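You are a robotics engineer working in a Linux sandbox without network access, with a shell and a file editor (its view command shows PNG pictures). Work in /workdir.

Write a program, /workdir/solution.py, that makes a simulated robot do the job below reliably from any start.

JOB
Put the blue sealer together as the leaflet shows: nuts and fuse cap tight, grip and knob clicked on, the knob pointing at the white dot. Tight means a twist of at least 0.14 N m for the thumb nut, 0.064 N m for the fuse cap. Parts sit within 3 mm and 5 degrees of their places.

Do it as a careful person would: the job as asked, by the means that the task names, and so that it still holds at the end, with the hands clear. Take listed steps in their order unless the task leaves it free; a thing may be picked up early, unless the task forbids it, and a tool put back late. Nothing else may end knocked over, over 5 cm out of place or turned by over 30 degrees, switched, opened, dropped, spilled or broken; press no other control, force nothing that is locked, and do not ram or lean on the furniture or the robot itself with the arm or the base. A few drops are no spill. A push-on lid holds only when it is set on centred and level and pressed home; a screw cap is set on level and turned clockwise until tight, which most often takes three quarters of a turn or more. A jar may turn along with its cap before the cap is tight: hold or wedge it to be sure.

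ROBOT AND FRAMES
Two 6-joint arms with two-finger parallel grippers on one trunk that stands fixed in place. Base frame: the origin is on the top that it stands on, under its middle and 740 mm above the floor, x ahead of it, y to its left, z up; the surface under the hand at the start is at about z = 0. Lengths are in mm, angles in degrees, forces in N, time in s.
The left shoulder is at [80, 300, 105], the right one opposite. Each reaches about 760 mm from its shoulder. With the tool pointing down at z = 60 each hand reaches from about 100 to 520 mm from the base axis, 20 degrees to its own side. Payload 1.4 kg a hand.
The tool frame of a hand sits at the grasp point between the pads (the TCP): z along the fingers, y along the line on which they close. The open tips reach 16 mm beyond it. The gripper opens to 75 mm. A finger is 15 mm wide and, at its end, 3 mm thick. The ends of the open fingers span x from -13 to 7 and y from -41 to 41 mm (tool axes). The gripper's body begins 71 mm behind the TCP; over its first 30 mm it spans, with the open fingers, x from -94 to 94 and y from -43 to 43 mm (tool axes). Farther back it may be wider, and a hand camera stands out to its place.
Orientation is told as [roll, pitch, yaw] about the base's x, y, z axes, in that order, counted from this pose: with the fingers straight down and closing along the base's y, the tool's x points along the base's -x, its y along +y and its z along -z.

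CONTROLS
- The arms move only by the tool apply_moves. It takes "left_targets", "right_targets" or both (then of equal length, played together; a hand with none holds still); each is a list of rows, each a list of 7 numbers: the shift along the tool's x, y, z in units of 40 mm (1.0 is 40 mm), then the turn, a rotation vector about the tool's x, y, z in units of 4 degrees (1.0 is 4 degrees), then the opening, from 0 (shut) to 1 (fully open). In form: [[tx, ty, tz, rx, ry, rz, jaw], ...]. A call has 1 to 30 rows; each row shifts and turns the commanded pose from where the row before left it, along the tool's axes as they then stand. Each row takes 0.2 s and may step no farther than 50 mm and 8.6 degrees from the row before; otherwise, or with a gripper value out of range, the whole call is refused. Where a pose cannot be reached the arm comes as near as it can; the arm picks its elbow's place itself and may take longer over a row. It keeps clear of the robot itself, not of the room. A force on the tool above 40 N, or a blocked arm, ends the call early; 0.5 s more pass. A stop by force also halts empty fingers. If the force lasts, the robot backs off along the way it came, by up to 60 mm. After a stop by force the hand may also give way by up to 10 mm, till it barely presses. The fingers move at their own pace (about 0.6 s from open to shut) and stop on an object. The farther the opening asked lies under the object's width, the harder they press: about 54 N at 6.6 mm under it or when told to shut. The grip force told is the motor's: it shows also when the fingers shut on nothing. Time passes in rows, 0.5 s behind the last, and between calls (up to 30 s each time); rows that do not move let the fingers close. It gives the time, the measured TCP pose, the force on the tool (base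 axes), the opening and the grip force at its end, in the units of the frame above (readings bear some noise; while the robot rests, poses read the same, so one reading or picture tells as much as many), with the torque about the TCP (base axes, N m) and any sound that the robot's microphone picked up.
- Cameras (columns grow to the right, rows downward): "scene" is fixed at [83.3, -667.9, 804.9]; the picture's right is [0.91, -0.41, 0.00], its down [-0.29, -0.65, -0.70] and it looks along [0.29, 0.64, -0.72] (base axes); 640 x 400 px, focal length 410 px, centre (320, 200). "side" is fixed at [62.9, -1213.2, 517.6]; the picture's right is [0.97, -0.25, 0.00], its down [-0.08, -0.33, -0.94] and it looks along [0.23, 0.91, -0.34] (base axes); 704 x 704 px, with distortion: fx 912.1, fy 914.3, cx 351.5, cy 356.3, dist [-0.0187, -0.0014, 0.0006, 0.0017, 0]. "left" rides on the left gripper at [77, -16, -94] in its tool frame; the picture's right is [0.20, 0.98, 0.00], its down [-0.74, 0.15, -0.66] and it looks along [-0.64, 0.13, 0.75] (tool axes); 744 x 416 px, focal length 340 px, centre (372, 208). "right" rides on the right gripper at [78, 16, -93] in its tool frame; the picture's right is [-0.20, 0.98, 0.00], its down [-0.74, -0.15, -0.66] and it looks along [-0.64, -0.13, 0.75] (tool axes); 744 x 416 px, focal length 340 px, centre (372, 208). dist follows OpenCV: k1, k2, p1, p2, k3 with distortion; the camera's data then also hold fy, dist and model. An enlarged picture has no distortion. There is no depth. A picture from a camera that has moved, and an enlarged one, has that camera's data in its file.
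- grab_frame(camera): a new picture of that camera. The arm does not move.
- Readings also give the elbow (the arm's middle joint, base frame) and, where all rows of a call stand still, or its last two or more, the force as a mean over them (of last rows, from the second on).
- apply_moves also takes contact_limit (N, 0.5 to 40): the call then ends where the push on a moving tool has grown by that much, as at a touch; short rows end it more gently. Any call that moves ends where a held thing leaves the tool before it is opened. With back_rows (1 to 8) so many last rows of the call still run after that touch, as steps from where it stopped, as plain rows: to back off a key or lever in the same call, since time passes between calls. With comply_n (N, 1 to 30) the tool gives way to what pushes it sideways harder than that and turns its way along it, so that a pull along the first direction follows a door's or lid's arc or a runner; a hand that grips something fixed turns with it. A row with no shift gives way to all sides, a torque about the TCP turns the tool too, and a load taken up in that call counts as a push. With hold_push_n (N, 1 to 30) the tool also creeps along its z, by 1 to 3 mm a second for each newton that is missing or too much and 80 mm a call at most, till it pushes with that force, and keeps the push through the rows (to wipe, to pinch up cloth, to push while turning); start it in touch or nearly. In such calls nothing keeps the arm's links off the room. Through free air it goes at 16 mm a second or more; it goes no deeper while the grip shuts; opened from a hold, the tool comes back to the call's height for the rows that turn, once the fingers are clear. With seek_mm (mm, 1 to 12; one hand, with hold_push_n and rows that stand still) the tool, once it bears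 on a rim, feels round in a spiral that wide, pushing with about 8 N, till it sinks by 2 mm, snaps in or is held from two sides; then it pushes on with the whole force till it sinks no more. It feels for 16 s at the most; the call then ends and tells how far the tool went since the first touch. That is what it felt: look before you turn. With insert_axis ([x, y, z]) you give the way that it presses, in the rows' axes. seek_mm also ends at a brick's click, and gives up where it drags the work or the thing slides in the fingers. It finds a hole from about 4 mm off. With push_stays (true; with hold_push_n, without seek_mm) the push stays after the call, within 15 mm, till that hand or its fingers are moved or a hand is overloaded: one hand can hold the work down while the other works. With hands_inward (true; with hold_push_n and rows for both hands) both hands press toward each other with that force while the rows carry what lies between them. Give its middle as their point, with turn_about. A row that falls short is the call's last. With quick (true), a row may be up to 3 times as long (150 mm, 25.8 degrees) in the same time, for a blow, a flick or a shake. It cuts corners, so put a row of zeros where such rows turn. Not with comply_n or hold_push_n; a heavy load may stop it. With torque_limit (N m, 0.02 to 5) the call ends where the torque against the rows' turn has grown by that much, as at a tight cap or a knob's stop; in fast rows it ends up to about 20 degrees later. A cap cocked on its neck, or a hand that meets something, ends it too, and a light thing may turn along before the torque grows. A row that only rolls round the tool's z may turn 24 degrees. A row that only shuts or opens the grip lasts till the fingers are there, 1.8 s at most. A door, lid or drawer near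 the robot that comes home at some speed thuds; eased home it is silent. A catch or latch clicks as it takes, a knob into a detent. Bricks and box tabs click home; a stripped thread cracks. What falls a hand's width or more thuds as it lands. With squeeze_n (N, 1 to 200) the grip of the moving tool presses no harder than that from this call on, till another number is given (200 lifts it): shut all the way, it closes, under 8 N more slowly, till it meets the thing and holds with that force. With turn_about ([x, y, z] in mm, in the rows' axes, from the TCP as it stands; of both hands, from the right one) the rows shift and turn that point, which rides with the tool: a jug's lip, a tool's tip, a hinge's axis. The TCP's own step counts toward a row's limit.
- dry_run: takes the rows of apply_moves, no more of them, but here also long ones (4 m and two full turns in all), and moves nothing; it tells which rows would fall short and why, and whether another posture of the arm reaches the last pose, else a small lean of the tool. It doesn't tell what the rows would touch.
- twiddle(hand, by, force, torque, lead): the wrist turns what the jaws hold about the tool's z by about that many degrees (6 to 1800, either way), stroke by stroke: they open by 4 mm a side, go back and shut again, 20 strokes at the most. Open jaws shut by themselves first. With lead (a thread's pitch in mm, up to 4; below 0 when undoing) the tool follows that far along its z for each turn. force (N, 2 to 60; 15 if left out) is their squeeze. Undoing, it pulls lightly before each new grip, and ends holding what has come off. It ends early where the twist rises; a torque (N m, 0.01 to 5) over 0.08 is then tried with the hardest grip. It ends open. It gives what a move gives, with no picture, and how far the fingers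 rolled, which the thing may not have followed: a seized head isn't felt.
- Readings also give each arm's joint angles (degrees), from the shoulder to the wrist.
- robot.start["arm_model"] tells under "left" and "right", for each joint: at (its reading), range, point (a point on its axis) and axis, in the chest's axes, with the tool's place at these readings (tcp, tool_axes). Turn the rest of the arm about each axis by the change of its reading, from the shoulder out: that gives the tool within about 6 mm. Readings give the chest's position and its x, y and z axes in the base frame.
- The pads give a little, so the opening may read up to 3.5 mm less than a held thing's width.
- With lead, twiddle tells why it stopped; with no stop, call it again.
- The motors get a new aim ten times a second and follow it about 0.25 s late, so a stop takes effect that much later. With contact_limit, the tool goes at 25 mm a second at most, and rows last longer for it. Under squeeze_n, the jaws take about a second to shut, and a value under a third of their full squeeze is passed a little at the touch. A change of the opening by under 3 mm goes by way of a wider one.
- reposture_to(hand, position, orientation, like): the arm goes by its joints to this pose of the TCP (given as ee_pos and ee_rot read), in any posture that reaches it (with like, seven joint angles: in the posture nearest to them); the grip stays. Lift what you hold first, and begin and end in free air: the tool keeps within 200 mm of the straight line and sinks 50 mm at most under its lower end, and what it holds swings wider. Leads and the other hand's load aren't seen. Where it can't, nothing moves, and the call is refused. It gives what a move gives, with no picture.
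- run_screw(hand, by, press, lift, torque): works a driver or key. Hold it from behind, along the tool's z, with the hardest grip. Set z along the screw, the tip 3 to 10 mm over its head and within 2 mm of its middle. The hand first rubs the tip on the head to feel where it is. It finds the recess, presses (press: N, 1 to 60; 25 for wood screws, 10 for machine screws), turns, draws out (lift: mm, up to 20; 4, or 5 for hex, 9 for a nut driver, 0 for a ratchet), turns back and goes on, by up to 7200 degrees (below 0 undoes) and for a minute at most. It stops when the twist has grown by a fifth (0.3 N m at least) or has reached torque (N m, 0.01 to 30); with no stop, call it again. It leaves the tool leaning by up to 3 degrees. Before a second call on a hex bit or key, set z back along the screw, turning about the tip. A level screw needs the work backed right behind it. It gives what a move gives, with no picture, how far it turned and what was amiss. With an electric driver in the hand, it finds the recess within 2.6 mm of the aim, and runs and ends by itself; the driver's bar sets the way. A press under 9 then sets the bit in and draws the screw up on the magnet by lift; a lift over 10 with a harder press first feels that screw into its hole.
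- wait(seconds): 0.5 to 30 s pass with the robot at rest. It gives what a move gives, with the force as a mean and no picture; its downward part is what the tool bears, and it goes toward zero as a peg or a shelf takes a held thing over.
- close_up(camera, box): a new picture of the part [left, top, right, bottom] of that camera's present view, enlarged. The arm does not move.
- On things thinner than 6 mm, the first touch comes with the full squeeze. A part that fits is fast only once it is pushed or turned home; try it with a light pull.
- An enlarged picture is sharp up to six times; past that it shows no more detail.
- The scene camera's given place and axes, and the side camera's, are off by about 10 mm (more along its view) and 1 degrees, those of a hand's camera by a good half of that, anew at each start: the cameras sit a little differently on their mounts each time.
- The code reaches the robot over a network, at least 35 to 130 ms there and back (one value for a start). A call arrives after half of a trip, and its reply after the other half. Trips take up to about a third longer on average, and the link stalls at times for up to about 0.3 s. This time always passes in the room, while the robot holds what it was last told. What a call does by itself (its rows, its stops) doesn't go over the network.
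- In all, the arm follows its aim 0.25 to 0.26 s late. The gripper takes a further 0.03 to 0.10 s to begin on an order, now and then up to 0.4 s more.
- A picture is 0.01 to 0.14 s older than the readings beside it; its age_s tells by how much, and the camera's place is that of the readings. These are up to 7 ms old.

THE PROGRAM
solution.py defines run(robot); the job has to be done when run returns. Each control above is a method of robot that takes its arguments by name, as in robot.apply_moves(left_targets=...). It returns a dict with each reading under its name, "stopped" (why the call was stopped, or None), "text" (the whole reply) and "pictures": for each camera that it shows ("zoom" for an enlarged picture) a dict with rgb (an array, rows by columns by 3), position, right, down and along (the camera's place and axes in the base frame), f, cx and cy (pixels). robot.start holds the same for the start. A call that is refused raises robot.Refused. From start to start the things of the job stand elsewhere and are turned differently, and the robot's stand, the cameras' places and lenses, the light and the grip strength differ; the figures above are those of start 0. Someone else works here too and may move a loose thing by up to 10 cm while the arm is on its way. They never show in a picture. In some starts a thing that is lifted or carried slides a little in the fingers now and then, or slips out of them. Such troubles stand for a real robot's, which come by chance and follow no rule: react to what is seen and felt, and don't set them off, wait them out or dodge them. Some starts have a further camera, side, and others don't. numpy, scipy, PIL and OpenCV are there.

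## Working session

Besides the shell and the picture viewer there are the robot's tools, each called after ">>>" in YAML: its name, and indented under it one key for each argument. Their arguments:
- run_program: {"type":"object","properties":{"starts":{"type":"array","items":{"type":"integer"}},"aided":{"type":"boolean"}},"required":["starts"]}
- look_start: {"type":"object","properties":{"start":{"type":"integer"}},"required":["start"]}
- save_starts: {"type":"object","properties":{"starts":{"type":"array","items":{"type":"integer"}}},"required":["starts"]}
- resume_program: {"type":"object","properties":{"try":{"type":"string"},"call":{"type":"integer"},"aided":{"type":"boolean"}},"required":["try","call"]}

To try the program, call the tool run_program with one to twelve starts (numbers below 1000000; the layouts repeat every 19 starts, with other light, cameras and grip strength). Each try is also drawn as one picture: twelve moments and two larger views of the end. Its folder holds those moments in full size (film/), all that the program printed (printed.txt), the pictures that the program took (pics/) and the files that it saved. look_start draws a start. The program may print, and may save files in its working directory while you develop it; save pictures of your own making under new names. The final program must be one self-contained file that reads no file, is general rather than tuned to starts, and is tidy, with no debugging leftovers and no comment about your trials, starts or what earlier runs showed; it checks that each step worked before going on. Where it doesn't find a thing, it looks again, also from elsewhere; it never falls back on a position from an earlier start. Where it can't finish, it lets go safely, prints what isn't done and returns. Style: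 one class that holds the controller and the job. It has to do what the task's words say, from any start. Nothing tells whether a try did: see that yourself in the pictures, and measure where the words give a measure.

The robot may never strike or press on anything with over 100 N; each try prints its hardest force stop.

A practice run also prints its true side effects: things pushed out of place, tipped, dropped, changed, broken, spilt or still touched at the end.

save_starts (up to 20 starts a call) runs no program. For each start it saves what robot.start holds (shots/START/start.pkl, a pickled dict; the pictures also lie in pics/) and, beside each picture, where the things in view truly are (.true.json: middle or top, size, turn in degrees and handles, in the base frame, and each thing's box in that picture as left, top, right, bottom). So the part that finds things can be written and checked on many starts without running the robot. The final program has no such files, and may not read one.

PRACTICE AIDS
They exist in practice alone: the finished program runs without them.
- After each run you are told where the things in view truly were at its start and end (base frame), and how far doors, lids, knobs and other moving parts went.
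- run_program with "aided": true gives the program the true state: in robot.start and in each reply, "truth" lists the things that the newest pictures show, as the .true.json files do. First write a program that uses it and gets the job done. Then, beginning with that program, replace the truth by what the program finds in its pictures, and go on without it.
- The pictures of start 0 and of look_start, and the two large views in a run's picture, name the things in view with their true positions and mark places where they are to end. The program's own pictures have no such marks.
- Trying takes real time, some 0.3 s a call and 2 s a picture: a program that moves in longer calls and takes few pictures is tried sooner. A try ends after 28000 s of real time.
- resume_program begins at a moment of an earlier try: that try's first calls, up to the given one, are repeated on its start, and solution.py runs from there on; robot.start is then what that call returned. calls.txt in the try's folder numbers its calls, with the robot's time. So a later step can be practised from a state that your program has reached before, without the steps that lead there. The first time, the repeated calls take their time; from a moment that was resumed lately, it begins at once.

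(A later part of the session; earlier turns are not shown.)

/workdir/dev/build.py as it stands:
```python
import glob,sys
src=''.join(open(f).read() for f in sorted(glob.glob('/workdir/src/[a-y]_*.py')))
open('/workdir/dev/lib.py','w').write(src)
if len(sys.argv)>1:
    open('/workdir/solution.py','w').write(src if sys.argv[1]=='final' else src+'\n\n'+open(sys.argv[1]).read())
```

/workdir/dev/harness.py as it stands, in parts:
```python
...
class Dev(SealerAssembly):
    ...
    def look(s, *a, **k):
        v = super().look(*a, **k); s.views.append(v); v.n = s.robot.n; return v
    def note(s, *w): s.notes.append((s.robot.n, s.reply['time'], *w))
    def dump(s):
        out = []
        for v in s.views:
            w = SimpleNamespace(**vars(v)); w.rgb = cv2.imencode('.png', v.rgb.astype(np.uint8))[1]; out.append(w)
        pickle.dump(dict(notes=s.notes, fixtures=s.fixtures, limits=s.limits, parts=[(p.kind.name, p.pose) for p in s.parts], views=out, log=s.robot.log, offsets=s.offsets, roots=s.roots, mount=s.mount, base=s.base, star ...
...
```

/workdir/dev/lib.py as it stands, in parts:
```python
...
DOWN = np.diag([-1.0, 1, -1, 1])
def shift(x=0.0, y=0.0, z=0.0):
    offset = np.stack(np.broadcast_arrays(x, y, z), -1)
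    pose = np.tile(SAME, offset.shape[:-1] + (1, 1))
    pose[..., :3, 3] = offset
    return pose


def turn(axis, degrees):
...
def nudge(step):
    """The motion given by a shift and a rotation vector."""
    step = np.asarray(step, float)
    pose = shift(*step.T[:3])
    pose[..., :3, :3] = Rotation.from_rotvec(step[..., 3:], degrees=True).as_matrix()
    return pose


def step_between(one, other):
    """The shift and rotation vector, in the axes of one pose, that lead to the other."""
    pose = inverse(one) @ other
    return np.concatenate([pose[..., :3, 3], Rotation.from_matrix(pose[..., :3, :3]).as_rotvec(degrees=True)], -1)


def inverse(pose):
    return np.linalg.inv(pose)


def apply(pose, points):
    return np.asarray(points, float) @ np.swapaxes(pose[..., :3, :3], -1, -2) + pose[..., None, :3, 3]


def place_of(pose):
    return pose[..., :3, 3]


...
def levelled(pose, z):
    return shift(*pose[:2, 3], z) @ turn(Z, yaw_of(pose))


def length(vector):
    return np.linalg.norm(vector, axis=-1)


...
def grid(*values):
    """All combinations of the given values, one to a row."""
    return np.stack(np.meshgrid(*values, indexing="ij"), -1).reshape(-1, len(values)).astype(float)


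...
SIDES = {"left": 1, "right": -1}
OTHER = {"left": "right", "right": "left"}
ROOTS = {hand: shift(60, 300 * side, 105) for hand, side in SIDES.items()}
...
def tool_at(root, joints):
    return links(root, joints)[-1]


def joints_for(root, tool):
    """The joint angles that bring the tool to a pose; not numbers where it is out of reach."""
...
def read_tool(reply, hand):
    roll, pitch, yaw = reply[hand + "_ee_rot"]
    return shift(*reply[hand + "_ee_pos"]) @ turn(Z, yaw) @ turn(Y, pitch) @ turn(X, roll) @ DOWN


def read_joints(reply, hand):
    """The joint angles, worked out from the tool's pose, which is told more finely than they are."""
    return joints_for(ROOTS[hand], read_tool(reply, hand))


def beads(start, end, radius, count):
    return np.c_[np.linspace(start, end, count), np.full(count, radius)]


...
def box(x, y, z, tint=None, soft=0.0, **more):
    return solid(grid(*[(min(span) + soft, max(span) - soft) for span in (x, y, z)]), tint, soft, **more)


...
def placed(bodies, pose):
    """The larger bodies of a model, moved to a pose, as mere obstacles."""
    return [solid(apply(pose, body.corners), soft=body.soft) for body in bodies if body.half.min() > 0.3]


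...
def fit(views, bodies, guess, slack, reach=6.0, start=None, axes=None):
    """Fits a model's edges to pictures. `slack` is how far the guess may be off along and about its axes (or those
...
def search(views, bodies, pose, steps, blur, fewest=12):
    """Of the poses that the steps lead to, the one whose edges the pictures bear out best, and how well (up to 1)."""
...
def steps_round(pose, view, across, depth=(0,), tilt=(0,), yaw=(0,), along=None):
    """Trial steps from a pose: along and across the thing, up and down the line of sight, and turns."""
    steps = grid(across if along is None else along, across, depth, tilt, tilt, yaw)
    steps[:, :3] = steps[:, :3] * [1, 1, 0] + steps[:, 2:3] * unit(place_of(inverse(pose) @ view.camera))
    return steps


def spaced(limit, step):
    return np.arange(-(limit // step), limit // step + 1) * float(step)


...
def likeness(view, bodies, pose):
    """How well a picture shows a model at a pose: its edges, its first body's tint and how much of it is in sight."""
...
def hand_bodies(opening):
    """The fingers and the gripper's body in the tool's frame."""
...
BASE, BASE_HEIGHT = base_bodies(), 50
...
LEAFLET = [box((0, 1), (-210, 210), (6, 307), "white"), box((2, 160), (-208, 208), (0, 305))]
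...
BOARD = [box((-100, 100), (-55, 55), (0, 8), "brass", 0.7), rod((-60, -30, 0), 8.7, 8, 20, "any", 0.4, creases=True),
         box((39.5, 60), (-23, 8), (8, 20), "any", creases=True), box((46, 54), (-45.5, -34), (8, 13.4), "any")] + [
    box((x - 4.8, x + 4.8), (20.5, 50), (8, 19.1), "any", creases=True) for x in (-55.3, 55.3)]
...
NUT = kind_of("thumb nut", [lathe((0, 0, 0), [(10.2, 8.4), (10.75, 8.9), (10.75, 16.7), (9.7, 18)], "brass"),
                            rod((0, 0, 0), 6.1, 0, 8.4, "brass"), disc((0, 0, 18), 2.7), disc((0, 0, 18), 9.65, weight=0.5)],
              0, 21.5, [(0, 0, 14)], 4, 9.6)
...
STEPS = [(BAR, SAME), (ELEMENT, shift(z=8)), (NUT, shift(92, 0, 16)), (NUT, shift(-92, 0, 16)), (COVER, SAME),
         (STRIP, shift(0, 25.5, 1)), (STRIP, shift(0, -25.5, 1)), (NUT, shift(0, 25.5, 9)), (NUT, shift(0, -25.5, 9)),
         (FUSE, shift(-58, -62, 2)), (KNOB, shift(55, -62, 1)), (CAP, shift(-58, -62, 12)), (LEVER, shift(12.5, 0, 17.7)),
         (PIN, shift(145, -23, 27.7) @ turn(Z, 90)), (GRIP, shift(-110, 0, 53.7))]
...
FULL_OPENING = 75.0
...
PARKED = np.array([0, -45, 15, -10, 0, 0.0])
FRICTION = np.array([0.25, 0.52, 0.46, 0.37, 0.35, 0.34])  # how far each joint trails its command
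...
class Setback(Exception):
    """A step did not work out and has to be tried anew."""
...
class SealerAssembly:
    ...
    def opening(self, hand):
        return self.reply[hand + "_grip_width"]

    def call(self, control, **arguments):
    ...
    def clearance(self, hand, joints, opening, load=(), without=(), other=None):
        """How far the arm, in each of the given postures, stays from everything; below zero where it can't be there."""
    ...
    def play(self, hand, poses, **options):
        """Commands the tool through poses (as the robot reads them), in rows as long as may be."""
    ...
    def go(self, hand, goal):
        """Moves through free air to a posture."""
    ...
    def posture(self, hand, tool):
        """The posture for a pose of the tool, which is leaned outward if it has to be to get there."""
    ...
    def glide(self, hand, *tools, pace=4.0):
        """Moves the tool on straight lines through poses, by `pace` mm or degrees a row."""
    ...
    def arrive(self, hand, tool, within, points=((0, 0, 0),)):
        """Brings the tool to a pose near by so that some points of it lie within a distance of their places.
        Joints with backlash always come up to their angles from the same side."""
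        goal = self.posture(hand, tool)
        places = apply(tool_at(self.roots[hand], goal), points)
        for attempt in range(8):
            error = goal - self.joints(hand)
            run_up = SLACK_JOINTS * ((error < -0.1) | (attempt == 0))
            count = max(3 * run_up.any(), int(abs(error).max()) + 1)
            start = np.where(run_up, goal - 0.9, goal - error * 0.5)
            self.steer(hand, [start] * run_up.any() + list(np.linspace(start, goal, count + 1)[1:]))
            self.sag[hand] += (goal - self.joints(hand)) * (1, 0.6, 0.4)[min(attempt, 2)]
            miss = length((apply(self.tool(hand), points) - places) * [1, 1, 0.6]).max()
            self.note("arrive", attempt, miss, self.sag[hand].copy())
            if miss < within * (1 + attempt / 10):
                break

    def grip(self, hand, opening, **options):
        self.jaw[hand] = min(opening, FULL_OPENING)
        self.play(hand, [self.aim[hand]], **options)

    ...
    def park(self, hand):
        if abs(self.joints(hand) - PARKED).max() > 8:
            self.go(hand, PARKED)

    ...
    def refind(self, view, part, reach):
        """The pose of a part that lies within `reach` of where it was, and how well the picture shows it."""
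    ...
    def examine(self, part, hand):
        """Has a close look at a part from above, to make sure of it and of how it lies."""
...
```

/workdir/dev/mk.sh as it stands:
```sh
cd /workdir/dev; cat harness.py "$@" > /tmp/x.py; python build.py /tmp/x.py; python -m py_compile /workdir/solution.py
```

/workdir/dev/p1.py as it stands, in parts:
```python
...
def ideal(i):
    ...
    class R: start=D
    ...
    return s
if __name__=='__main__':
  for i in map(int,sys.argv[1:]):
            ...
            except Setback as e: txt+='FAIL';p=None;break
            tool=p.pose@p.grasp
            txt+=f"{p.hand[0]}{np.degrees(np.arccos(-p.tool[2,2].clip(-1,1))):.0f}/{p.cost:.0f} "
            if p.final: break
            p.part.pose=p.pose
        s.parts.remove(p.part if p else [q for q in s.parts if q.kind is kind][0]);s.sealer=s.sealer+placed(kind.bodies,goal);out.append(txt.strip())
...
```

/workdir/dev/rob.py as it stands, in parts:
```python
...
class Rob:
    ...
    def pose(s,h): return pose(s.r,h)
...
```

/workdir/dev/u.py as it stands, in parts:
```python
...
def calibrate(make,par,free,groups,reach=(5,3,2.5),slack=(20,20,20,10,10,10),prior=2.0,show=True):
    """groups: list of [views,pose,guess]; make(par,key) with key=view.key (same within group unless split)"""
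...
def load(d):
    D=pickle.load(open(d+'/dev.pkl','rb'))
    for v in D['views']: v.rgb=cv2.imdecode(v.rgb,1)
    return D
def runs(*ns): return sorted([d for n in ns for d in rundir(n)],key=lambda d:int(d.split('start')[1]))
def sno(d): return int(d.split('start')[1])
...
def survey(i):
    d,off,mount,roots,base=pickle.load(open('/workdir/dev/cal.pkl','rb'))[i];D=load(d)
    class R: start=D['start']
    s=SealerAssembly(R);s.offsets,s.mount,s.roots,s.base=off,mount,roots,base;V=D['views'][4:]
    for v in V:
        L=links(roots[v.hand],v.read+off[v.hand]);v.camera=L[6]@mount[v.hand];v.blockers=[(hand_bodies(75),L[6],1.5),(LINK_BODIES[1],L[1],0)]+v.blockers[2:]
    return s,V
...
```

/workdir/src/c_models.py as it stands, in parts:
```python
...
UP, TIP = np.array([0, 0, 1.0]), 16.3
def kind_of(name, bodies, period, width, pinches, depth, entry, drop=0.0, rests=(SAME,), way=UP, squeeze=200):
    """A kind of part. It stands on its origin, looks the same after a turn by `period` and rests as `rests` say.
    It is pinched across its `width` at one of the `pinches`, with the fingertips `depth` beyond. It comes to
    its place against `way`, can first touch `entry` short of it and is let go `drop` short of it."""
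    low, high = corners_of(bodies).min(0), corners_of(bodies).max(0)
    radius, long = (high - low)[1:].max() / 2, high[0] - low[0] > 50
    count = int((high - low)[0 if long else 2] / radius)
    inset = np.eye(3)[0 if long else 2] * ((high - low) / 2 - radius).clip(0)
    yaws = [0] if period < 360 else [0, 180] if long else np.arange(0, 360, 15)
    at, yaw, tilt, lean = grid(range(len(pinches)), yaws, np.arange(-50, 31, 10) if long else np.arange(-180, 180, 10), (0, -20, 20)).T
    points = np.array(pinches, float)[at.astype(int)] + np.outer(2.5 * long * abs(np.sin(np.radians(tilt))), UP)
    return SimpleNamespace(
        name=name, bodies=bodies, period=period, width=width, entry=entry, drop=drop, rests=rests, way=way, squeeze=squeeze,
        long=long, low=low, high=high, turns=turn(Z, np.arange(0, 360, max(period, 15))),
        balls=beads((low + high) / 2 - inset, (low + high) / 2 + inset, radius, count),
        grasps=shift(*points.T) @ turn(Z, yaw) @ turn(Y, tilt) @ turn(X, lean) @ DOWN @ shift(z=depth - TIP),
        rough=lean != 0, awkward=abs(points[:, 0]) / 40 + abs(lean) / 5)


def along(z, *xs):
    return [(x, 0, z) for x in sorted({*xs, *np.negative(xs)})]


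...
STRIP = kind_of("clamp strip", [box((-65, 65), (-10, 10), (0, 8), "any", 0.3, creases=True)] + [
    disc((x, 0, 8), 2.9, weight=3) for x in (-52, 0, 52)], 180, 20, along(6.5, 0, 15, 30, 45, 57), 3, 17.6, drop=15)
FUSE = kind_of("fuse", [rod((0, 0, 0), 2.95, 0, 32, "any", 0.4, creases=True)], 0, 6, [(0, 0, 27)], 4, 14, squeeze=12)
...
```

```bash
cd /workdir; python - <<'EOF'
p='src/c_models.py';t=open(p).read()
old=t[t.index("    at, yaw, tilt, lean = grid("):t.index("def along(")]
new='''    at, yaw, skew, tilt, lean = grid(range(len(pinches)), yaws, (0, -15, 15) if long else [0],
                                     np.arange(-50, 31, 10) if long else np.arange(-180, 180, 10), (0, -10, 10, -20, 20)).T
    points = np.array(pinches, float)[at.astype(int)]
    tips = points[:, Z] - low[Z] - depth * np.cos(np.radians(tilt))
    sideways = abs(np.sin(np.radians(lean)))
    rise = (np.maximum(3.3, 1.2 + (width / 2 + 5.5) * sideways) + 4.7 * abs(np.sin(np.radians(tilt))) - tips).clip(0)
    grasps = shift(*(points + np.outer(rise, UP)).T) @ turn(Z, yaw + skew) @ turn(Y, tilt) @ turn(X, lean) @ DOWN @ shift(z=depth - TIP)
    holds = (lean == 0) | (tips + rise + width / 2 * sideways < high[Z] - low[Z] - 1)
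    return SimpleNamespace(
        name=name, bodies=bodies, period=period, width=width, entry=entry, drop=drop, rests=rests, way=way, squeeze=squeeze,
        long=long, low=low, high=high, turns=turn(Z, np.arange(0, 360, max(period, 15))),
        balls=beads((low + high) / 2 - inset, (low + high) / 2 + inset, radius, count), grasps=grasps[holds],
        rough=((lean != 0) | (skew != 0))[holds], awkward=(abs(points[:, X]) / 60 + abs(lean) / 8 + abs(skew) / 10)[holds])


'''
t=t.replace(old,new).replace("3, 17.6, drop=15)","3, 17.6, drop=13.6)")
open(p,'w').write(t)
EOF
cat > src/f_plan.py <<'EOF'

    # -------- planning

    def toil(self, hand, tools, lift):
        """How hard it is for a hand to be at each of some poses and to lift from there."""
        steep = -tools[..., 2, 2] > 0.57
        toil, tools = np.full(steep.shape, np.inf), tools[steep]
        joints = joints_for(self.roots[hand], tools)
        leeway = np.minimum(self.leeway(hand, joints), self.leeway(hand, joints_for(self.roots[hand], shift(*lift) @ tools)))
        tilt = np.degrees(np.arccos(-tools[:, 2, 2].clip(-1, 1)))
        toil[steep] = np.where(leeway > 4, (tilt / 25) ** 2 + (1 - leeway / 20).clip(0) ** 2 + (joints[:, 5] / 150) ** 2, np.inf)
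        return toil

    def options(self, hand, part, poses, lifts, room, allowed=True):
        """For each grasp, the toil at the best of some poses of a part at which the hand keeps clear of things,
        and that pose. The hand has to be clear, with `room` beside the part, after each of the lifts too."""
        kind = part.kind
        tools = poses[:, None] @ kind.grasps
        toil = np.where(allowed, self.toil(hand, tools, lifts[-1]) + kind.awkward / 2, np.inf)
        costs, ranked = np.full(toil.shape, np.inf), np.argsort(toil, axis=None)[:np.isfinite(toil).sum()]
        for first in range(0, len(ranked), 400):
            some = np.unravel_index(ranked[first:first + 400], toil.shape)
            clear = np.min([self.clearance(hand, joints_for(self.roots[hand], shift(*lift) @ tools[some]), kind.width + 2 * room, (), [part], PARKED)
                            for lift in lifts], 0)
            costs[some] = toil[some] + np.where(clear > 0.3, 2 / clear.clip(1), np.inf)
            if np.isfinite(costs).sum() > 100:
                break
        return costs.min(0), poses[costs.argmin(0)]

    def taking(self, hand, part, pose):
        return self.options(hand, part, pose @ part.kind.turns, np.outer([0, 20], UP), 4)

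    def fitting(self, hand, part, goal):
        kind = part.kind
        lifts = np.outer([kind.drop, kind.entry + 8], self.base[:3, :3] @ kind.way)
        return self.options(hand, part, self.base @ goal @ kind.turns, lifts, 2, ~kind.rough)

    def resting_places(self, part):
        """Poses on the table where a part may be set down, well clear of all else."""
        kind, middle = part.kind, 0.6 * self.base[1, 3]
        x, y, yaw = self.random.uniform((130, middle - 300, 0), (480, middle + 300, kind.period), (700, 3)).T
        poses = shift(x, y) @ turn(Z, yaw) @ kind.rests[-1]
        gaps = self.gaps(apply(poses, kind.balls[:, :3]), kind.balls[:, 3], [part], floor=False).min(1)
        return poses[(gaps > 22) & (y > self.base[1, 3] - 330)][:200]

    def plan(self, parts, goal):
        """Which of some like parts to take next, with which hand and grasp, and where to put it:
        at its goal or, where a new grasp or the other hand does better, at a place on the table."""
        kind, plans = parts[0].kind, []
        fits = {hand: self.fitting(hand, parts[0], goal) for hand in SIDES}
        takes = {(part, hand): self.taking(hand, part, part.pose) for part in parts for hand in SIDES}

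        def consider(puts, extra, final):
            for (part, hand), (costs, poses) in takes.items():
                total = costs + puts[hand][0]
                best = total.argmin()
                plans.append(SimpleNamespace(cost=total[best] + extra, part=part, hand=hand, grasp=kind.grasps[best],
                                             start=poses[best], end=puts[hand][1][best], final=final))

        def roughly(hand, costs):
            best = np.argsort(costs)[:40]
            tools = (places[:, None] @ kind.turns[::2 - kind.long])[:, :, None] @ kind.grasps[best]
            return (self.toil(hand, tools, 20 * UP) + costs[best]).min((1, 2))

        consider(fits, 0, True)
        if min(plan.cost for plan in plans) > 4:
            places = self.resting_places(parts[0])
            there = np.min([roughly(hand, costs) for (_, hand), (costs, _) in takes.items()], 0)
            onward = np.min([roughly(hand, fits[hand][0]) for hand in SIDES], 0)
            for place in places[np.argsort(there + onward.clip(0, 20))[:5]]:
                puts = {hand: self.taking(hand, parts[0], place) for hand in SIDES}
                consider(puts, 1.5 + min(20, *((puts[hand][0] + fits[hand][0]).min() for hand in SIDES)), False)
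        best = min(plans, key=lambda plan: plan.cost)
        if not np.isfinite(best.cost):
            raise Setback(f"the {kind.name} can't be brought to its place")
        return best
EOF
cd dev; python build.py; sed -i 's/tool=p.pose@p.grasp/tool=p.start@p.grasp/; s/-p.tool\[2,2\]/-tool[2,2]/; s/p.part.pose=p.pose/p.part.pose=p.end/' p1.py; export OMP_NUM_THREADS=1;  (python p1.py 1 6 7 2 > /tmp/a.txt 2>&1 &  python p1.py 9 11 15 18 > /tmp/b.txt 2>&1; wait); echo; cat /tmp/a.txt /tmp/b.txt
```

```text
1 11 bar:l0/1 element:l10/2 nut:l10/1 nut:l10/1 cover:l10/1 strip:l10/4 strip:r14/10 l0/3 nut:l10/1 nut:l10/1 fuse:l10/1 knob:r20/2 cap:l10/1 arm:l10/1 pin:l13/3 grip:l10/2
6 20 bar:r20/4 element:l10/3 nut:r10/1 nut:l10/1 cover:l10/2 strip:r10/5 strip:r20/9 l10/3 nut:l20/2 nut:l10/1 fuse:l10/1 knob:r0/1 cap:r20/2 arm:l20/2 pin:l3/5 r13/3 grip:l10/2
7 24 bar:l10/2 element:l10/2 nut:r10/1 nut:l20/2 cover:l14/8 l10/2 strip:r10/5 strip:r20/4 nut:r30/3 nut:r20/2 fuse:l10/1 knob:r10/1 cap:r20/2 arm:r0/4 l20/2 pin:l27/9 l20/4 grip:l10/2
2 21 bar:l0/2 element:l10/2 nut:r10/1 nut:l10/1 cover:l10/2 strip:r20/4 strip:r10/4 nut:r20/2 nut:r20/2 fuse:l0/1 knob:r0/1 cap:r20/2 arm:l20/2 pin:FAIL grip:r0/3 l10/1
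9 13 bar:l0/1 element:l0/2 nut:l0/1 nut:l0/1 cover:l0/2 strip:l0/3 strip:FAIL nut:l0/1 nut:l0/1 fuse:l10/1 knob:l0/1 cap:l0/1 arm:l0/1 pin:l4/7 l13/3 grip:l10/1
11 12 bar:l0/2 element:l10/2 nut:l10/1 nut:l10/1 cover:l20/3 strip:l10/3 strip:r30/9 l0/3 nut:l10/1 nut:l10/1 fuse:l10/1 knob:l0/1 cap:l0/1 arm:l0/1 pin:l3/6 l13/3 grip:l10/2
15 16 bar:l0/1 element:l0/2 nut:l10/1 nut:l10/1 cover:l10/2 strip:l10/4 strip:r30/9 l0/3 nut:l10/1 nut:l0/1 fuse:l0/1 knob:l10/1 cap:l20/2 arm:l10/1 pin:l36/7 grip:l10/1
18 20 bar:l10/2 element:l10/2 nut:r10/1 nut:l10/1 cover:l10/2 strip:r30/6 strip:r20/4 nut:l10/1 nut:r20/2 fuse:l0/1 knob:r0/1 cap:r20/2 arm:l20/2 pin:l20/5 grip:r0/3 l10/1
```

```bash
cd /workdir; cat > src/g_handle.py <<'EOF'

    # -------- handling

    def surroundings(self, kind, pose, margin):
        return apply(pose, grid(*np.transpose([kind.low - margin, kind.high + margin])))

    def pick(self, plan):
        """Takes hold of a part and lifts it."""
        hand, part, kind = plan.hand, plan.part, plan.part.kind
        self.park(OTHER[hand])
        part.pose, grasp = plan.start, plan.grasp
        above = self.posture(hand, part.pose @ grasp @ shift(z=-45))
        openings = np.arange(min(kind.width + 40, FULL_OPENING), kind.width + 7, -8)
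        self.jaw[hand] = max(openings, key=lambda opening: min(8, self.clearance(hand, above, opening)[0]))
        self.go(hand, above)
        view = self.look(hand, self.surroundings(kind, part.pose, 14))
        pose, score = self.refind(view, part, 7)
        self.note("before", kind.name, score, step_between(part.pose, pose), view.n, pose)
        if score < 0.25:
            raise Setback(f"the {kind.name} is not where it was")
        part.pose, tool = pose, pose @ grasp
        goal = self.posture(hand, tool)
        openings = np.arange(kind.width + 14, kind.width + 5, -2)
        self.jaw[hand] = max(openings, key=lambda opening: min(3, self.clearance(hand, goal, opening, (), [part])[0]))
        deep = (apply(inverse(grasp), [grasp[:3, 3] * [1, 1, 0] + kind.high * UP])[0, Z] - TIP - 5).clip(-22, -8)
        self.glide(hand, tool @ shift(z=deep), pace=10)
        self.arrive(hand, tool @ shift(z=deep), 1.2)
        self.glide(hand, tool)
        self.arrive(hand, tool, 1.2)
        self.grip(hand, 0, squeeze_n=kind.squeeze)
        part.in_hand = inverse(self.tool(hand)) @ pose
        part.in_hand[Y, 3] -= apply(part.in_hand, [(grasp @ shift(z=TIP - 3))[:3, 3]])[0, Y]
        self.note("gripped", kind.name, self.opening(hand), step_between(inverse(grasp), part.in_hand))
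        if not -4.5 < self.opening(hand) - kind.width < 3:
            raise Setback(f"the {kind.name} was not caught")
        part.pose, self.load[hand] = None, part
        self.glide(hand, shift(z=16) @ self.tool(hand))
        self.glide(hand, shift(z=30) @ self.tool(hand), pace=10)

    def sight_base(self, hand, points):
        """Pictures, whole and enlarged round some points, by which the base's pose is brought up to date."""
        views, part = [self.look(hand), self.look(hand, points)], self.load[hand]
        held = [] if part is None else [(part.kind.bodies, self.tool(hand) @ part.in_hand, 2.0)]
        seen = [SimpleNamespace(**{**vars(view), "blockers": view.blockers + held}) for view in views]
        guess = levelled(self.base, BASE_HEIGHT)
        pose = search(seen[:1], self.sealer, self.base, steps_round(self.base, seen[0], spaced(8, 1), spaced(4, 4), yaw=spaced(1.5, 1.5)), 1.5)[0]
        pose = fit(seen[:1], self.sealer, guess, (12, 12, 5, 0.8, 0.8, 3), 6, pose)[0]
        self.base, score = fit(seen, self.sealer, guess, (12, 12, 5, 0.8, 0.8, 3), 5, pose)
        self.note("base", score, step_between(guess, self.base), views[0].n, self.base)
        if score < 0.3:
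            raise Setback("the base was not made out")
        return views

    def sight_load(self, hand, views):
        """Brings up to date how a part sits in the hand."""
        part, tool = self.load[hand], self.tool(hand)
        kind, guess = part.kind, tool @ part.in_hand
        pinch = tool @ shift(z=TIP - 4)
        x, z, tilt = grid(spaced(5, 0.5), spaced(4, 1), spaced(6, 1.5)).T
        steps = step_between(guess, pinch @ shift(x, 0, z) @ turn(Y, tilt) @ inverse(pinch) @ guess)
        pose = search(views[1:], kind.bodies, guess, steps, 2.5)[0]
        pose, score = fit(views[1 - kind.long:], kind.bodies, guess, (3, 1, 1.5, 1, 2, 1.5), 6, pose, tool)
        self.note("load", kind.name, score, step_between(guess, pose), views[0].n, pose, likeness(views[1], kind.bodies, pose))
        part.in_hand = inverse(tool) @ pose

    def tool_for(self, hand, goal, lift):
        """The tool's pose that holds its load `lift` short of a goal on the base."""
        part = self.load[hand]
        return self.base @ shift(*lift * part.kind.way) @ goal @ inverse(part.in_hand)

    def shortfall(self, hand, goal):
        """How far the load is from its goal, along the way it comes."""
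        part = self.load[hand]
        return (place_of(inverse(self.base) @ self.tool(hand) @ part.in_hand) - place_of(goal)) @ part.kind.way

    def line_up(self, hand, goal):
        """Brings the load in front of its place."""
        part = self.load[hand]
        kind = part.kind
        for gap, within in ((9, 1.5), (3, 0.5)):
            self.arrive(hand, self.tool_for(hand, goal, kind.entry + gap), 1.5)
            points = np.vstack([self.surroundings(kind, self.base @ goal, 6), self.surroundings(kind, self.tool(hand) @ part.in_hand, 4)])
            self.sight_load(hand, self.sight_base(hand, points))
        self.arrive(hand, self.tool_for(hand, goal, kind.entry + 3), 0.5, apply(part.in_hand, kind.balls[:, :3]))

    def let_go(self, hand, back=40):
        part = self.load[hand]
        self.grip(hand, part.kind.width + 8)
        self.load[hand], part.pose, part.in_hand = None, self.tool(hand) @ part.in_hand, None
        self.glide(hand, shift(z=12) @ self.tool(hand), pace=3)
        self.glide(hand, shift(z=back - 12) @ self.tool(hand), pace=10)

    def inspect(self, hand, kind, goal):
        """How a part sits relative to its place, and how well the pictures show it there."""
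        self.grip(hand, FULL_OPENING)
        views = self.sight_base(hand, self.surroundings(kind, self.base @ goal, 12))
        guess = self.base @ goal
        steps = step_between(guess, self.base @ shift(*np.outer(np.arange(-2, kind.entry + 2, 0.5), kind.way).T) @ goal)
        pose = search(views[1:], kind.bodies, guess, steps, 2)[0]
        pose = fit(views[1 - kind.long:], kind.bodies, pose, (1, 1, 3, 2, 2, 2), 5)[0]
        self.note("inspect", kind.name, step_between(guess, pose), views[0].n, pose, likeness(views[1], kind.bodies, pose))
        return step_between(guess, pose), likeness(views[1], kind.bodies, pose)
EOF
cat >> dev/harness.py <<'EOF'
def cached(s):
    import glob
    for f in sorted(glob.glob('/workdir/dev/cache/*.pkl')):
        D = pickle.load(open(f, 'rb'))
        if D['key'] == list(s.robot.start['left_ee_pos']) + list(s.robot.start['right_ee_pos']): break
    else:
        s.calibrate(); s.survey(); return
    for hand in SIDES: s.play(hand, [shift(z=25) @ s.aim[hand]]); s.park(hand)
    s.offsets, s.mount, s.roots, s.base, s.limits = D['offsets'], D['mount'], D['roots'], D['base'], D['limits']; s.limits[0, 2] = 0
    s.fixtures = [({2: LEAFLET, 6: BOARD}[n], p) for n, p in D['fixtures']]; s.first_mount = dict(s.mount)
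    for p, (n, pose) in zip(s.parts, D['parts']): p.pose = pose
EOF
cd dev; mkdir -p cache; cat > mkcache.py <<'EOF'
from u import *
for d in runs(*map(int,sys.argv[1:])):
    D=load(d)
    if sum(p is not None for n,p in D['parts'])<14: continue
    C={k:D[k] for k in ('offsets','mount','roots','base','limits','parts')};C['fixtures']=[(len(b),p) for b,p in D['fixtures']]
    C['key']=list(D['start']['left_ee_pos'])+list(D['start']['right_ee_pos']);pickle.dump(C,open(f'cache/{sno(d)}.pkl','wb'));print(sno(d),end=' ')
EOF
python mkcache.py 11 12
cat > x4.py <<'EOF'
def fetch(s,kind,goal):
    for n in range(3):
        parts=[p for p in s.parts if p.kind is kind and p.pose is not None]
        plan=s.plan(parts,goal);s.examine(plan.part,plan.hand);plan=s.plan([plan.part],goal);hand=plan.hand
        s.note('plan',kind.name,hand,plan.cost,plan.final,-(plan.start@plan.grasp)[2,2])
        s.pick(plan)
        if plan.final: break
        tool=plan.end@inverse(plan.part.in_hand)
        s.go(hand,s.posture(hand,shift(z=25)@tool));s.glide(hand,shift(z=-1)@tool);s.let_go(hand)
    goal=inverse(s.base)@plan.end
    s.go(hand,s.posture(hand,s.tool_for(hand,goal,kind.entry+22)))
    return hand,plan.part,goal
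def done(s,hand,part,goal):
    s.parts.remove(part);r=s.inspect(hand,part.kind,goal);s.sealer=s.sealer+placed(part.kind.bodies,goal);print(part.kind.name,r[0],round(r[1],2))
def experiment(s):
    cached(s)
    for kind,goal in STEPS[:3]:
        hand,part,goal=fetch(s,kind,goal)
        s.line_up(hand,goal)
        if kind is NUT:
            s.glide(hand,s.tool_for(hand,goal,kind.entry-3),pace=2);print('nut',s.shortfall(hand,goal))
            r=s.call('apply_moves',**{hand+'_targets':[[0,0,0,0,0,0,0]]*3},hold_push_n=5,seek_mm=4);s.aim[hand]=s.aim[hand];print(r['text'].split('\n')[0][:300],r['stopped'],s.shortfall(hand,goal))
            for k in range(2):
                r=s.call('twiddle',hand=hand,by=1800,torque=0.25,lead=0.8,force=15);print([l for l in r['text'].split('\n') if not l.startswith(('left','right','chest'))],s.shortfall(hand,goal))
            s.aim[hand]=read_tool(s.reply,hand)
        else:
            s.glide(hand,s.tool_for(hand,goal,kind.entry-4),pace=2);a=s.shortfall(hand,goal)
            s.glide(hand,s.tool_for(hand,goal,kind.drop-0.5),pace=3);print(kind.name,'short',round(a-kind.entry+4,1),round(s.shortfall(hand,goal)-kind.drop,1))
        s.let_go(hand);done(s,hand,part,goal)
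EOF
sh mk.sh x4.py
```

```text
0 2 3 5 8 10 12 13 15 16 17 
```

>>> run_program:
  starts: [0,3,13]

```text
start 0: the program ran to its end; ended at 15 s after 9 calls; force stops 0; side effects: none; picture: runs/013_start0/film.png
truly, at the start (base frame, mm): sealer base middle [333.0, 37.0, 45.0], turned -91.0 degrees; insulating bar middle [208.0, 308.0, 7.0], turned -57.0 degrees; heating element middle [378.0, 318.0, 18.0], turned -91.0 degrees; strip cover middle [542.0, 327.0, 8.0], turned -136.0 degrees; clamp strip middle [582.0, -291.0, 4.0], turned -111.0 degrees; clamp strip middle [474.0, -270.0, 4.0], turned 87.0 degrees; fuse middle [314.0, 379.0, 24.0], turned 89.0 degrees; pressure arm middle [117.0, 42.0, 23.0], turned -91.0 degrees; hinge pin middle [204.0, 144.0, 7.0], turned 135.0 degrees; thumb nut middle [259.0, -174.0, 9.0], turned -91.0 degrees; thumb nut middle [176.0, -105.0, 9.0], turned 105.0 degrees; thumb nut middle [450.0, -107.0, 9.0], turned 159.0 degrees; thumb nut middle [422.0, -195.0, 9.0], turned -112.0 degrees; fuse cap middle [232.0, -365.0, 11.0], turned -101.0 degrees; timer knob middle [421.0, -273.0, 9.0], turned -80.0 degrees; palm grip middle [245.0, -238.0, 13.0], turned 89.0 degrees
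truly, at the end (base frame, mm): sealer base middle [333.0, 37.0, 45.0], turned -91.0 degrees; insulating bar middle [208.0, 308.0, 7.0], turned -57.0 degrees; heating element middle [378.0, 318.0, 18.0], turned -91.0 degrees; strip cover middle [542.0, 327.0, 8.0], turned -136.0 degrees; clamp strip middle [582.0, -291.0, 4.0], turned -111.0 degrees; clamp strip middle [474.0, -270.0, 4.0], turned 87.0 degrees; fuse middle [314.0, 379.0, 24.0], turned 89.0 degrees; pressure arm middle [117.0, 42.0, 23.0], turned -91.0 degrees; hinge pin middle [204.0, 144.0, 7.0], turned 135.0 degrees; thumb nut middle [259.0, -174.0, 9.0], turned -91.0 degrees; thumb nut middle [176.0, -105.0, 9.0], turned 105.0 degrees; thumb nut middle [450.0, -107.0, 9.0], turned 159.0 degrees; thumb nut middle [422.0, -195.0, 9.0], turned -112.0 degrees; fuse cap middle [232.0, -365.0, 11.0], turned -101.0 degrees; timer knob middle [421.0, -273.0, 9.0], turned -80.0 degrees; palm grip middle [245.0, -238.0, 13.0], turned 89.0 degrees
Traceback (most recent call last):
  File "solution.py", line 1343, in run
    try: experiment(s)
         ~~~~~~~~~~^^^
  File "solution.py", line 1375, in experiment
    hand,part,goal=fetch(s,kind,goal)
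                   ~~~~~^^^^^^^^^^^^^
  File "solution.py", line 1363, in fetch
    s.pick(plan)
    ~~~~~~^^^^^^
  File "solution.py", line 1242, in pick
    self.arrive(hand, tool @ shift(z=deep), 1.2)
    ~~~~~~~~~~~^^^^^^^^^^^^^^^^^^^^^^^^^^^^^^^^^
  File "solution.py", line 789, in arrive
    self.steer(hand, [start] * run_up.any() + list(np.linspace(start, goal, count + 1)[1:]))
                     ~~~~~~~~^~~~~~~~~~~~~~
TypeError: can't multiply sequence by non-int of type 'numpy.bool'
sim 15 cpu 3 real 21 {'apply_moves': 16, 'close_up': 3} calls 9

start 3: the program ran to its end; ended at 15 s after 9 calls; force stops 0; side effects: none; picture: runs/013_start3/film.png
truly, at the start (base frame, mm): sealer base middle [412.0, 316.0, 45.0], turned -88.0 degrees; insulating bar middle [118.0, 454.0, 7.0], turned -104.0 degrees; heating element middle [308.0, 614.0, 18.0], turned -89.0 degrees; strip cover middle [446.0, 581.0, 8.0], turned 91.0 degrees; clamp strip middle [555.0, 6.0, 4.0], turned 175.0 degrees; clamp strip middle [458.0, 24.0, 4.0], turned -85.0 degrees; fuse middle [241.0, 673.0, 24.0], turned 91.0 degrees; pressure arm middle [265.0, 296.0, 23.0], turned -95.0 degrees; hinge pin middle [533.0, 644.0, 7.0], turned -10.0 degrees; thumb nut middle [124.0, 197.0, 9.0], turned -95.0 degrees; thumb nut middle [388.0, 20.0, 9.0], turned 76.0 degrees; thumb nut middle [302.0, 121.0, 9.0], turned 101.0 degrees; thumb nut middle [294.0, 33.0, 9.0], turned 70.0 degrees; fuse cap middle [187.0, 14.0, 11.0], turned -59.0 degrees; timer knob middle [333.0, -18.0, 9.0], turned 7.0 degrees; palm grip middle [98.0, 102.0, 13.0], turned -27.0 degrees
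truly, at the end (base frame, mm): sealer base middle [412.0, 316.0, 45.0], turned -88.0 degrees; insulating bar middle [118.0, 454.0, 7.0], turned -104.0 degrees; heating element middle [308.0, 614.0, 18.0], turned -89.0 degrees; strip cover middle [446.0, 581.0, 8.0], turned 91.0 degrees; clamp strip middle [555.0, 6.0, 4.0], turned 175.0 degrees; clamp strip middle [458.0, 24.0, 4.0], turned -85.0 degrees; fuse middle [241.0, 673.0, 24.0], turned 91.0 degrees; pressure arm middle [265.0, 296.0, 23.0], turned -95.0 degrees; hinge pin middle [533.0, 644.0, 7.0], turned -10.0 degrees; thumb nut middle [124.0, 197.0, 9.0], turned -95.0 degrees; thumb nut middle [388.0, 20.0, 9.0], turned 76.0 degrees; thumb nut middle [302.0, 121.0, 9.0], turned 101.0 degrees; thumb nut middle [294.0, 33.0, 9.0], turned 70.0 degrees; fuse cap middle [187.0, 14.0, 11.0], turned -59.0 degrees; timer knob middle [333.0, -18.0, 9.0], turned 7.0 degrees; palm grip middle [98.0, 102.0, 13.0], turned -27.0 degrees
Traceback (most recent call last):
  File "solution.py", line 1343, in run
    try: experiment(s)
         ~~~~~~~~~~^^^
  File "solution.py", line 1375, in experiment
    hand,part,goal=fetch(s,kind,goal)
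                   ~~~~~^^^^^^^^^^^^^
  File "solution.py", line 1363, in fetch
    s.pick(plan)
    ~~~~~~^^^^^^
  File "solution.py", line 1242, in pick
    self.arrive(hand, tool @ shift(z=deep), 1.2)
    ~~~~~~~~~~~^^^^^^^^^^^^^^^^^^^^^^^^^^^^^^^^^
  File "solution.py", line 789, in arrive
    self.steer(hand, [start] * run_up.any() + list(np.linspace(start, goal, count + 1)[1:]))
                     ~~~~~~~~^~~~~~~~~~~~~~
TypeError: can't multiply sequence by non-int of type 'numpy.bool'
sim 15 cpu 3 real 20 {'apply_moves': 15, 'close_up': 3} calls 9

start 13: the program ran to its end; ended at 16 s after 9 calls; force stops 0; side effects: none; picture: runs/013_start13/film.png
truly, at the start (base frame, mm): sealer base middle [361.0, 134.0, 45.0], turned -90.0 degrees; insulating bar middle [481.0, 240.0, 7.0], turned 94.0 degrees; heating element middle [385.0, 399.0, 18.0], turned -91.0 degrees; strip cover middle [542.0, 403.0, 8.0], turned 165.0 degrees; clamp strip middle [404.0, -100.0, 4.0], turned -87.0 degrees; clamp strip middle [526.0, -221.0, 4.0], turned 145.0 degrees; fuse middle [321.0, 460.0, 24.0], turned 89.0 degrees; pressure arm middle [137.0, 48.0, 23.0], turned 85.0 degrees; hinge pin middle [232.0, 362.0, 7.0], turned 35.0 degrees; thumb nut middle [255.0, 41.0, 9.0], turned -176.0 degrees; thumb nut middle [224.0, -3.0, 9.0], turned -140.0 degrees; thumb nut middle [356.0, -46.0, 9.0], turned 90.0 degrees; thumb nut middle [290.0, -97.0, 9.0], turned 62.0 degrees; fuse cap middle [95.0, -155.0, 11.0], turned -24.0 degrees; timer knob middle [473.0, -101.0, 9.0], turned -18.0 degrees; palm grip middle [212.0, -138.0, 13.0], turned -11.0 degrees
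truly, at the end (base frame, mm): sealer base middle [361.0, 134.0, 45.0], turned -90.0 degrees; insulating bar middle [481.0, 240.0, 7.0], turned 94.0 degrees; heating element middle [385.0, 399.0, 18.0], turned -91.0 degrees; strip cover middle [542.0, 403.0, 8.0], turned 165.0 degrees; clamp strip middle [404.0, -100.0, 4.0], turned -87.0 degrees; clamp strip middle [526.0, -221.0, 4.0], turned 145.0 degrees; fuse middle [321.0, 460.0, 24.0], turned 89.0 degrees; pressure arm middle [137.0, 48.0, 23.0], turned 85.0 degrees; hinge pin middle [232.0, 362.0, 7.0], turned 35.0 degrees; thumb nut middle [255.0, 41.0, 9.0], turned -176.0 degrees; thumb nut middle [224.0, -3.0, 9.0], turned -140.0 degrees; thumb nut middle [356.0, -46.0, 9.0], turned 90.0 degrees; thumb nut middle [290.0, -97.0, 9.0], turned 62.0 degrees; fuse cap middle [95.0, -155.0, 11.0], turned -24.0 degrees; timer knob middle [473.0, -101.0, 9.0], turned -18.0 degrees; palm grip middle [212.0, -138.0, 13.0], turned -11.0 degrees
Traceback (most recent call last):
  File "solution.py", line 1343, in run
    try: experiment(s)
         ~~~~~~~~~~^^^
  File "solution.py", line 1375, in experiment
    hand,part,goal=fetch(s,kind,goal)
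                   ~~~~~^^^^^^^^^^^^^
  File "solution.py", line 1363, in fetch
    s.pick(plan)
    ~~~~~~^^^^^^
  File "solution.py", line 1242, in pick
    self.arrive(hand, tool @ shift(z=deep), 1.2)
    ~~~~~~~~~~~^^^^^^^^^^^^^^^^^^^^^^^^^^^^^^^^^
  File "solution.py", line 789, in arrive
    self.steer(hand, [start] * run_up.any() + list(np.linspace(start, goal, count + 1)[1:]))
                     ~~~~~~~~^~~~~~~~~~~~~~
TypeError: can't multiply sequence by non-int of type 'numpy.bool'
sim 16 cpu 3 real 21 {'apply_moves': 16, 'close_up': 2} calls 9
```

```bash
cd /workdir; sed -i 's/\[start\] \* run_up.any() + list(np.linspace(start, goal, count + 1)\[1:\])/np.linspace(start, goal, count + 1)[1 - run_up.max():]/; s/count = max(3 \* run_up.any(), /count = max(3 * run_up.max(), /' src/d_job.py; cd dev; cat > fake.py <<'EOF'
"""kinematic stand-in for smoke tests: python fake.py START  (runs /workdir/solution.py)"""
import sys,pickle,runpy,os,numpy as np,cv2
from scipy.spatial import ConvexHull
sys.path.insert(0,'/workdir/dev')
from lib import *
from p1 import ideal
from u import start
COL={'blue':(30,80,160),'unblue':(90,90,90),'brass':(170,120,30),'red':(170,50,30),'black':(18,18,18),'white':(235,235,230),'any':(190,190,195),None:(30,30,30)}
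def faces(b):
    if not hasattr(b,'F'):
        c=b.middle+(b.corners-b.middle)*(b.half/np.maximum(b.half-b.soft,1e-3));H=ConvexHull(c);b.F=(c,H.equations)
    return b.F
class Fake:
    class Refused(Exception): pass
    def __init__(s,i):
        s.w=ideal(i);s.start=dict(start(i));s.q={h:read_joints(s.start,h) for h in SIDES};s.aim={h:read_tool(s.start,h) for h in SIDES}
        s.jaw=dict.fromkeys(SIDES,75.);s.held=dict.fromkeys(SIDES);s.t=0;s.mount=dict(s.w.mount)
    def tool(s,h): return tool_at(ROOTS[h],s.q[h])
    def reply(s,**k):
        r=dict(time=s.t,stopped=None,text='',pictures={})
        for h in SIDES:
            T=s.tool(h);r[h+'_ee_pos']=place_of(T).tolist();r[h+'_ee_rot']=Rotation.from_matrix((T@DOWN)[:3,:3]).as_euler('xyz',degrees=True).tolist()
            r[h+'_grip_width']=s.jaw[h];r[h+'_grasp_force']=0;r[h+'_wrist_force']=[0,0,0];r[h+'_torque']=[0,0,0]
        return {**r,**k}
    def settle(s,p):
        for k,g in STEPS:
            if k is p.kind:
                G=s.w.base@g@k.turns;d=step_between(G,p.pose);j=np.argmin(length(d[:,3:]))
                if length(np.cross(place_of(inverse(s.w.base)@p.pose)-place_of(g),k.way))<4 and length(d[j,:3])<30: p.pose=G[j];return
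        p.pose=levelled(p.pose,0)@p.kind.rests[-1]
    def apply_moves(s,left_targets=None,right_targets=None,**k):
        for h,rows in (('left',left_targets),('right',right_targets)):
            for r in rows or []:
                st=np.array(r[:6])*[40,40,40,4,4,4]
                if len(rows)>30 or length(st[:3])>50 or length(st[3:])>8.6 or not 0<=r[6]<=1: raise s.Refused('row')
                s.aim[h]=s.aim[h]@nudge(st);c=joints_for(ROOTS[h],s.aim[h]);s.t+=.2
                if np.isfinite(c).all(): s.q[h]=np.clip(s.q[h],c-FRICTION,c+FRICTION)
                T=s.tool(h);j=r[6]*75
                if s.held[h]: s.held[h][0].pose=T@s.held[h][1]
                if s.held[h] and j>s.held[h][0].kind.width: s.settle(s.held[h][0]);s.held[h]=None
                if not s.held[h]:
                    s.jaw[h]=j
                    for p in s.w.parts:
                        l=apply(inverse(p.pose)@T,[[0,0,14]])[0]
                        if j<p.kind.width<=s.prev(h) and (l>p.kind.low-1).all() and (l<p.kind.high+1).all(): s.held[h]=(p,inverse(T)@p.pose);s.jaw[h]=p.kind.width-1
                setattr(s,'p'+h,s.jaw[h])
        s.t+=.5;return s.reply()
    def prev(s,h): return getattr(s,'p'+h,75)
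    def twiddle(s,hand,**k):
        if s.held[hand]: s.settle(s.held[hand][0]);s.held[hand]=None
        s.jaw[hand]=30;s.t+=10;return s.reply(text='the twist rose',stopped=None)
    def wait(s,seconds): return s.reply()
    def grab_frame(s,camera): return s.reply(pictures={camera:s.render(camera,(0,0,744,416))})
    def close_up(s,camera,box): return s.reply(pictures={'zoom':s.render(camera,box)})
    def render(s,h,box):
        p=s.start['pictures'][h];z=744/(box[2]-box[0]);f=p['f']*z;cx,cy=(p['cx']-box[0])*z,(p['cy']-box[1])*z
        cam=s.tool(h)@s.mount[h];im=np.full((416,744,3),110,np.float32);zb=np.full((416,744),1e9,np.float32)
        things=[(BASE,s.w.base),(hand_bodies(s.jaw[h]),s.tool(h))]+[(b[:1] if b is LEAFLET else b,q) for b,q in s.w.fixtures]+[(q.kind.bodies,q.pose) for q in s.w.parts]+[(WALL,shift(0,s.w.limits[1,1]))]
        for bodies,pose in things:
            L=inverse(cam)@pose;B=inverse(L)
            for b in bodies:
                c,eq=faces(b);P=apply(L,c)
                if P[:,2].max()<5: continue
                uv=P[:,:2]/P[:,2:].clip(1)*f+[cx-.5,cy-.5];lo=np.floor(uv.min(0)).clip(0,[744,416]).astype(int);hi=np.ceil(uv.max(0)+1).clip(0,[744,416]).astype(int)
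                if (hi<=lo).any(): continue
                v,u=np.mgrid[lo[1]:hi[1],lo[0]:hi[0]];R=np.float32(np.stack([(u-cx+.5)/f,(v-cy+.5)/f,u*0+1],-1)@B[:3,:3].T);E=np.unique(eq.round(5),axis=0)
                ent=np.zeros(u.shape,np.float32);lea=ent+1e8;sh=ent+1
                for e in E:
                    sl=R@np.float32(e[:3]);cut=np.float32(-(e[:3]@B[:3,3]+e[3]))/np.where(abs(sl)<1e-9,np.float32(1e-9),sl);m=(sl<0)&(cut>ent)
                    ent=np.where(m,cut,ent);sh=np.where(m,np.float32(.7+.3*(pose[:3,:3]@e[:3])@[.3,.2,.93]),sh);lea=np.where(sl>0,np.minimum(lea,cut),lea)
                Z_=zb[lo[1]:hi[1],lo[0]:hi[0]];m=(ent<lea)&(ent<Z_+.1)&(ent>0);Z_[m]=ent[m]
                col=COL[b.tint] if not(b.tint=='any' and b.half.min()<.1) else (40,40,40)
                im[lo[1]:hi[1],lo[0]:hi[0]][m]=sh[m][:,None]*col
        return dict(rgb=cv2.GaussianBlur(im,(0,0),.7).astype(np.uint8),f=f,cx=cx,cy=cy)
WALL=[box((0,900),(0,5),(0,300),'black')]
if __name__=='__main__':
    F=Fake(int(sys.argv[1]));os.chdir('/tmp');M=runpy.run_path('/workdir/solution.py');G=M['run'].__globals__
    def cached(s):
        for hand in SIDES: s.park(hand) if s.play(hand,[shift(z=25)@s.aim[hand]]) is None else 0
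        s.base,s.limits=F.w.base,F.w.limits;s.fixtures=[(G['LEAFLET'] if b is LEAFLET else G['BOARD'],p) for b,p in F.w.fixtures];s.first_mount=dict(s.mount)
        for p,q in zip(s.parts,F.w.parts): p.pose=q.pose
    if len(sys.argv)<3: G['cached']=cached
    M['run'](F)
EOF
sh mk.sh x4.py; export OMP_NUM_THREADS=1; time python fake.py 0
```

```text
insulating bar short 0.0 -0.0
insulating bar [-0.   0.   1.5 -0.4  1.8  0.1] 0.98
heating element short -0.4 -0.5
heating element [ 0.3 -0.1 -1.8  0.  -0.1  0. ] 0.68
nut 6.584063809890008
 None 6.584063809890008
['the twist rose'] 6.584063809890008
['the twist rose'] 6.584063809890008
thumb nut [ 0.3 -0.3 -1.   1.2  1.6  0.1] 0.79
sim 111 cpu 17 real 16 {'apply_moves': 0, 'close_up': 2, 'grab_frame': 2, 'twiddle': 0} calls 88
real	0m17.838s
user	0m16.670s
sys	0m0.546s
```

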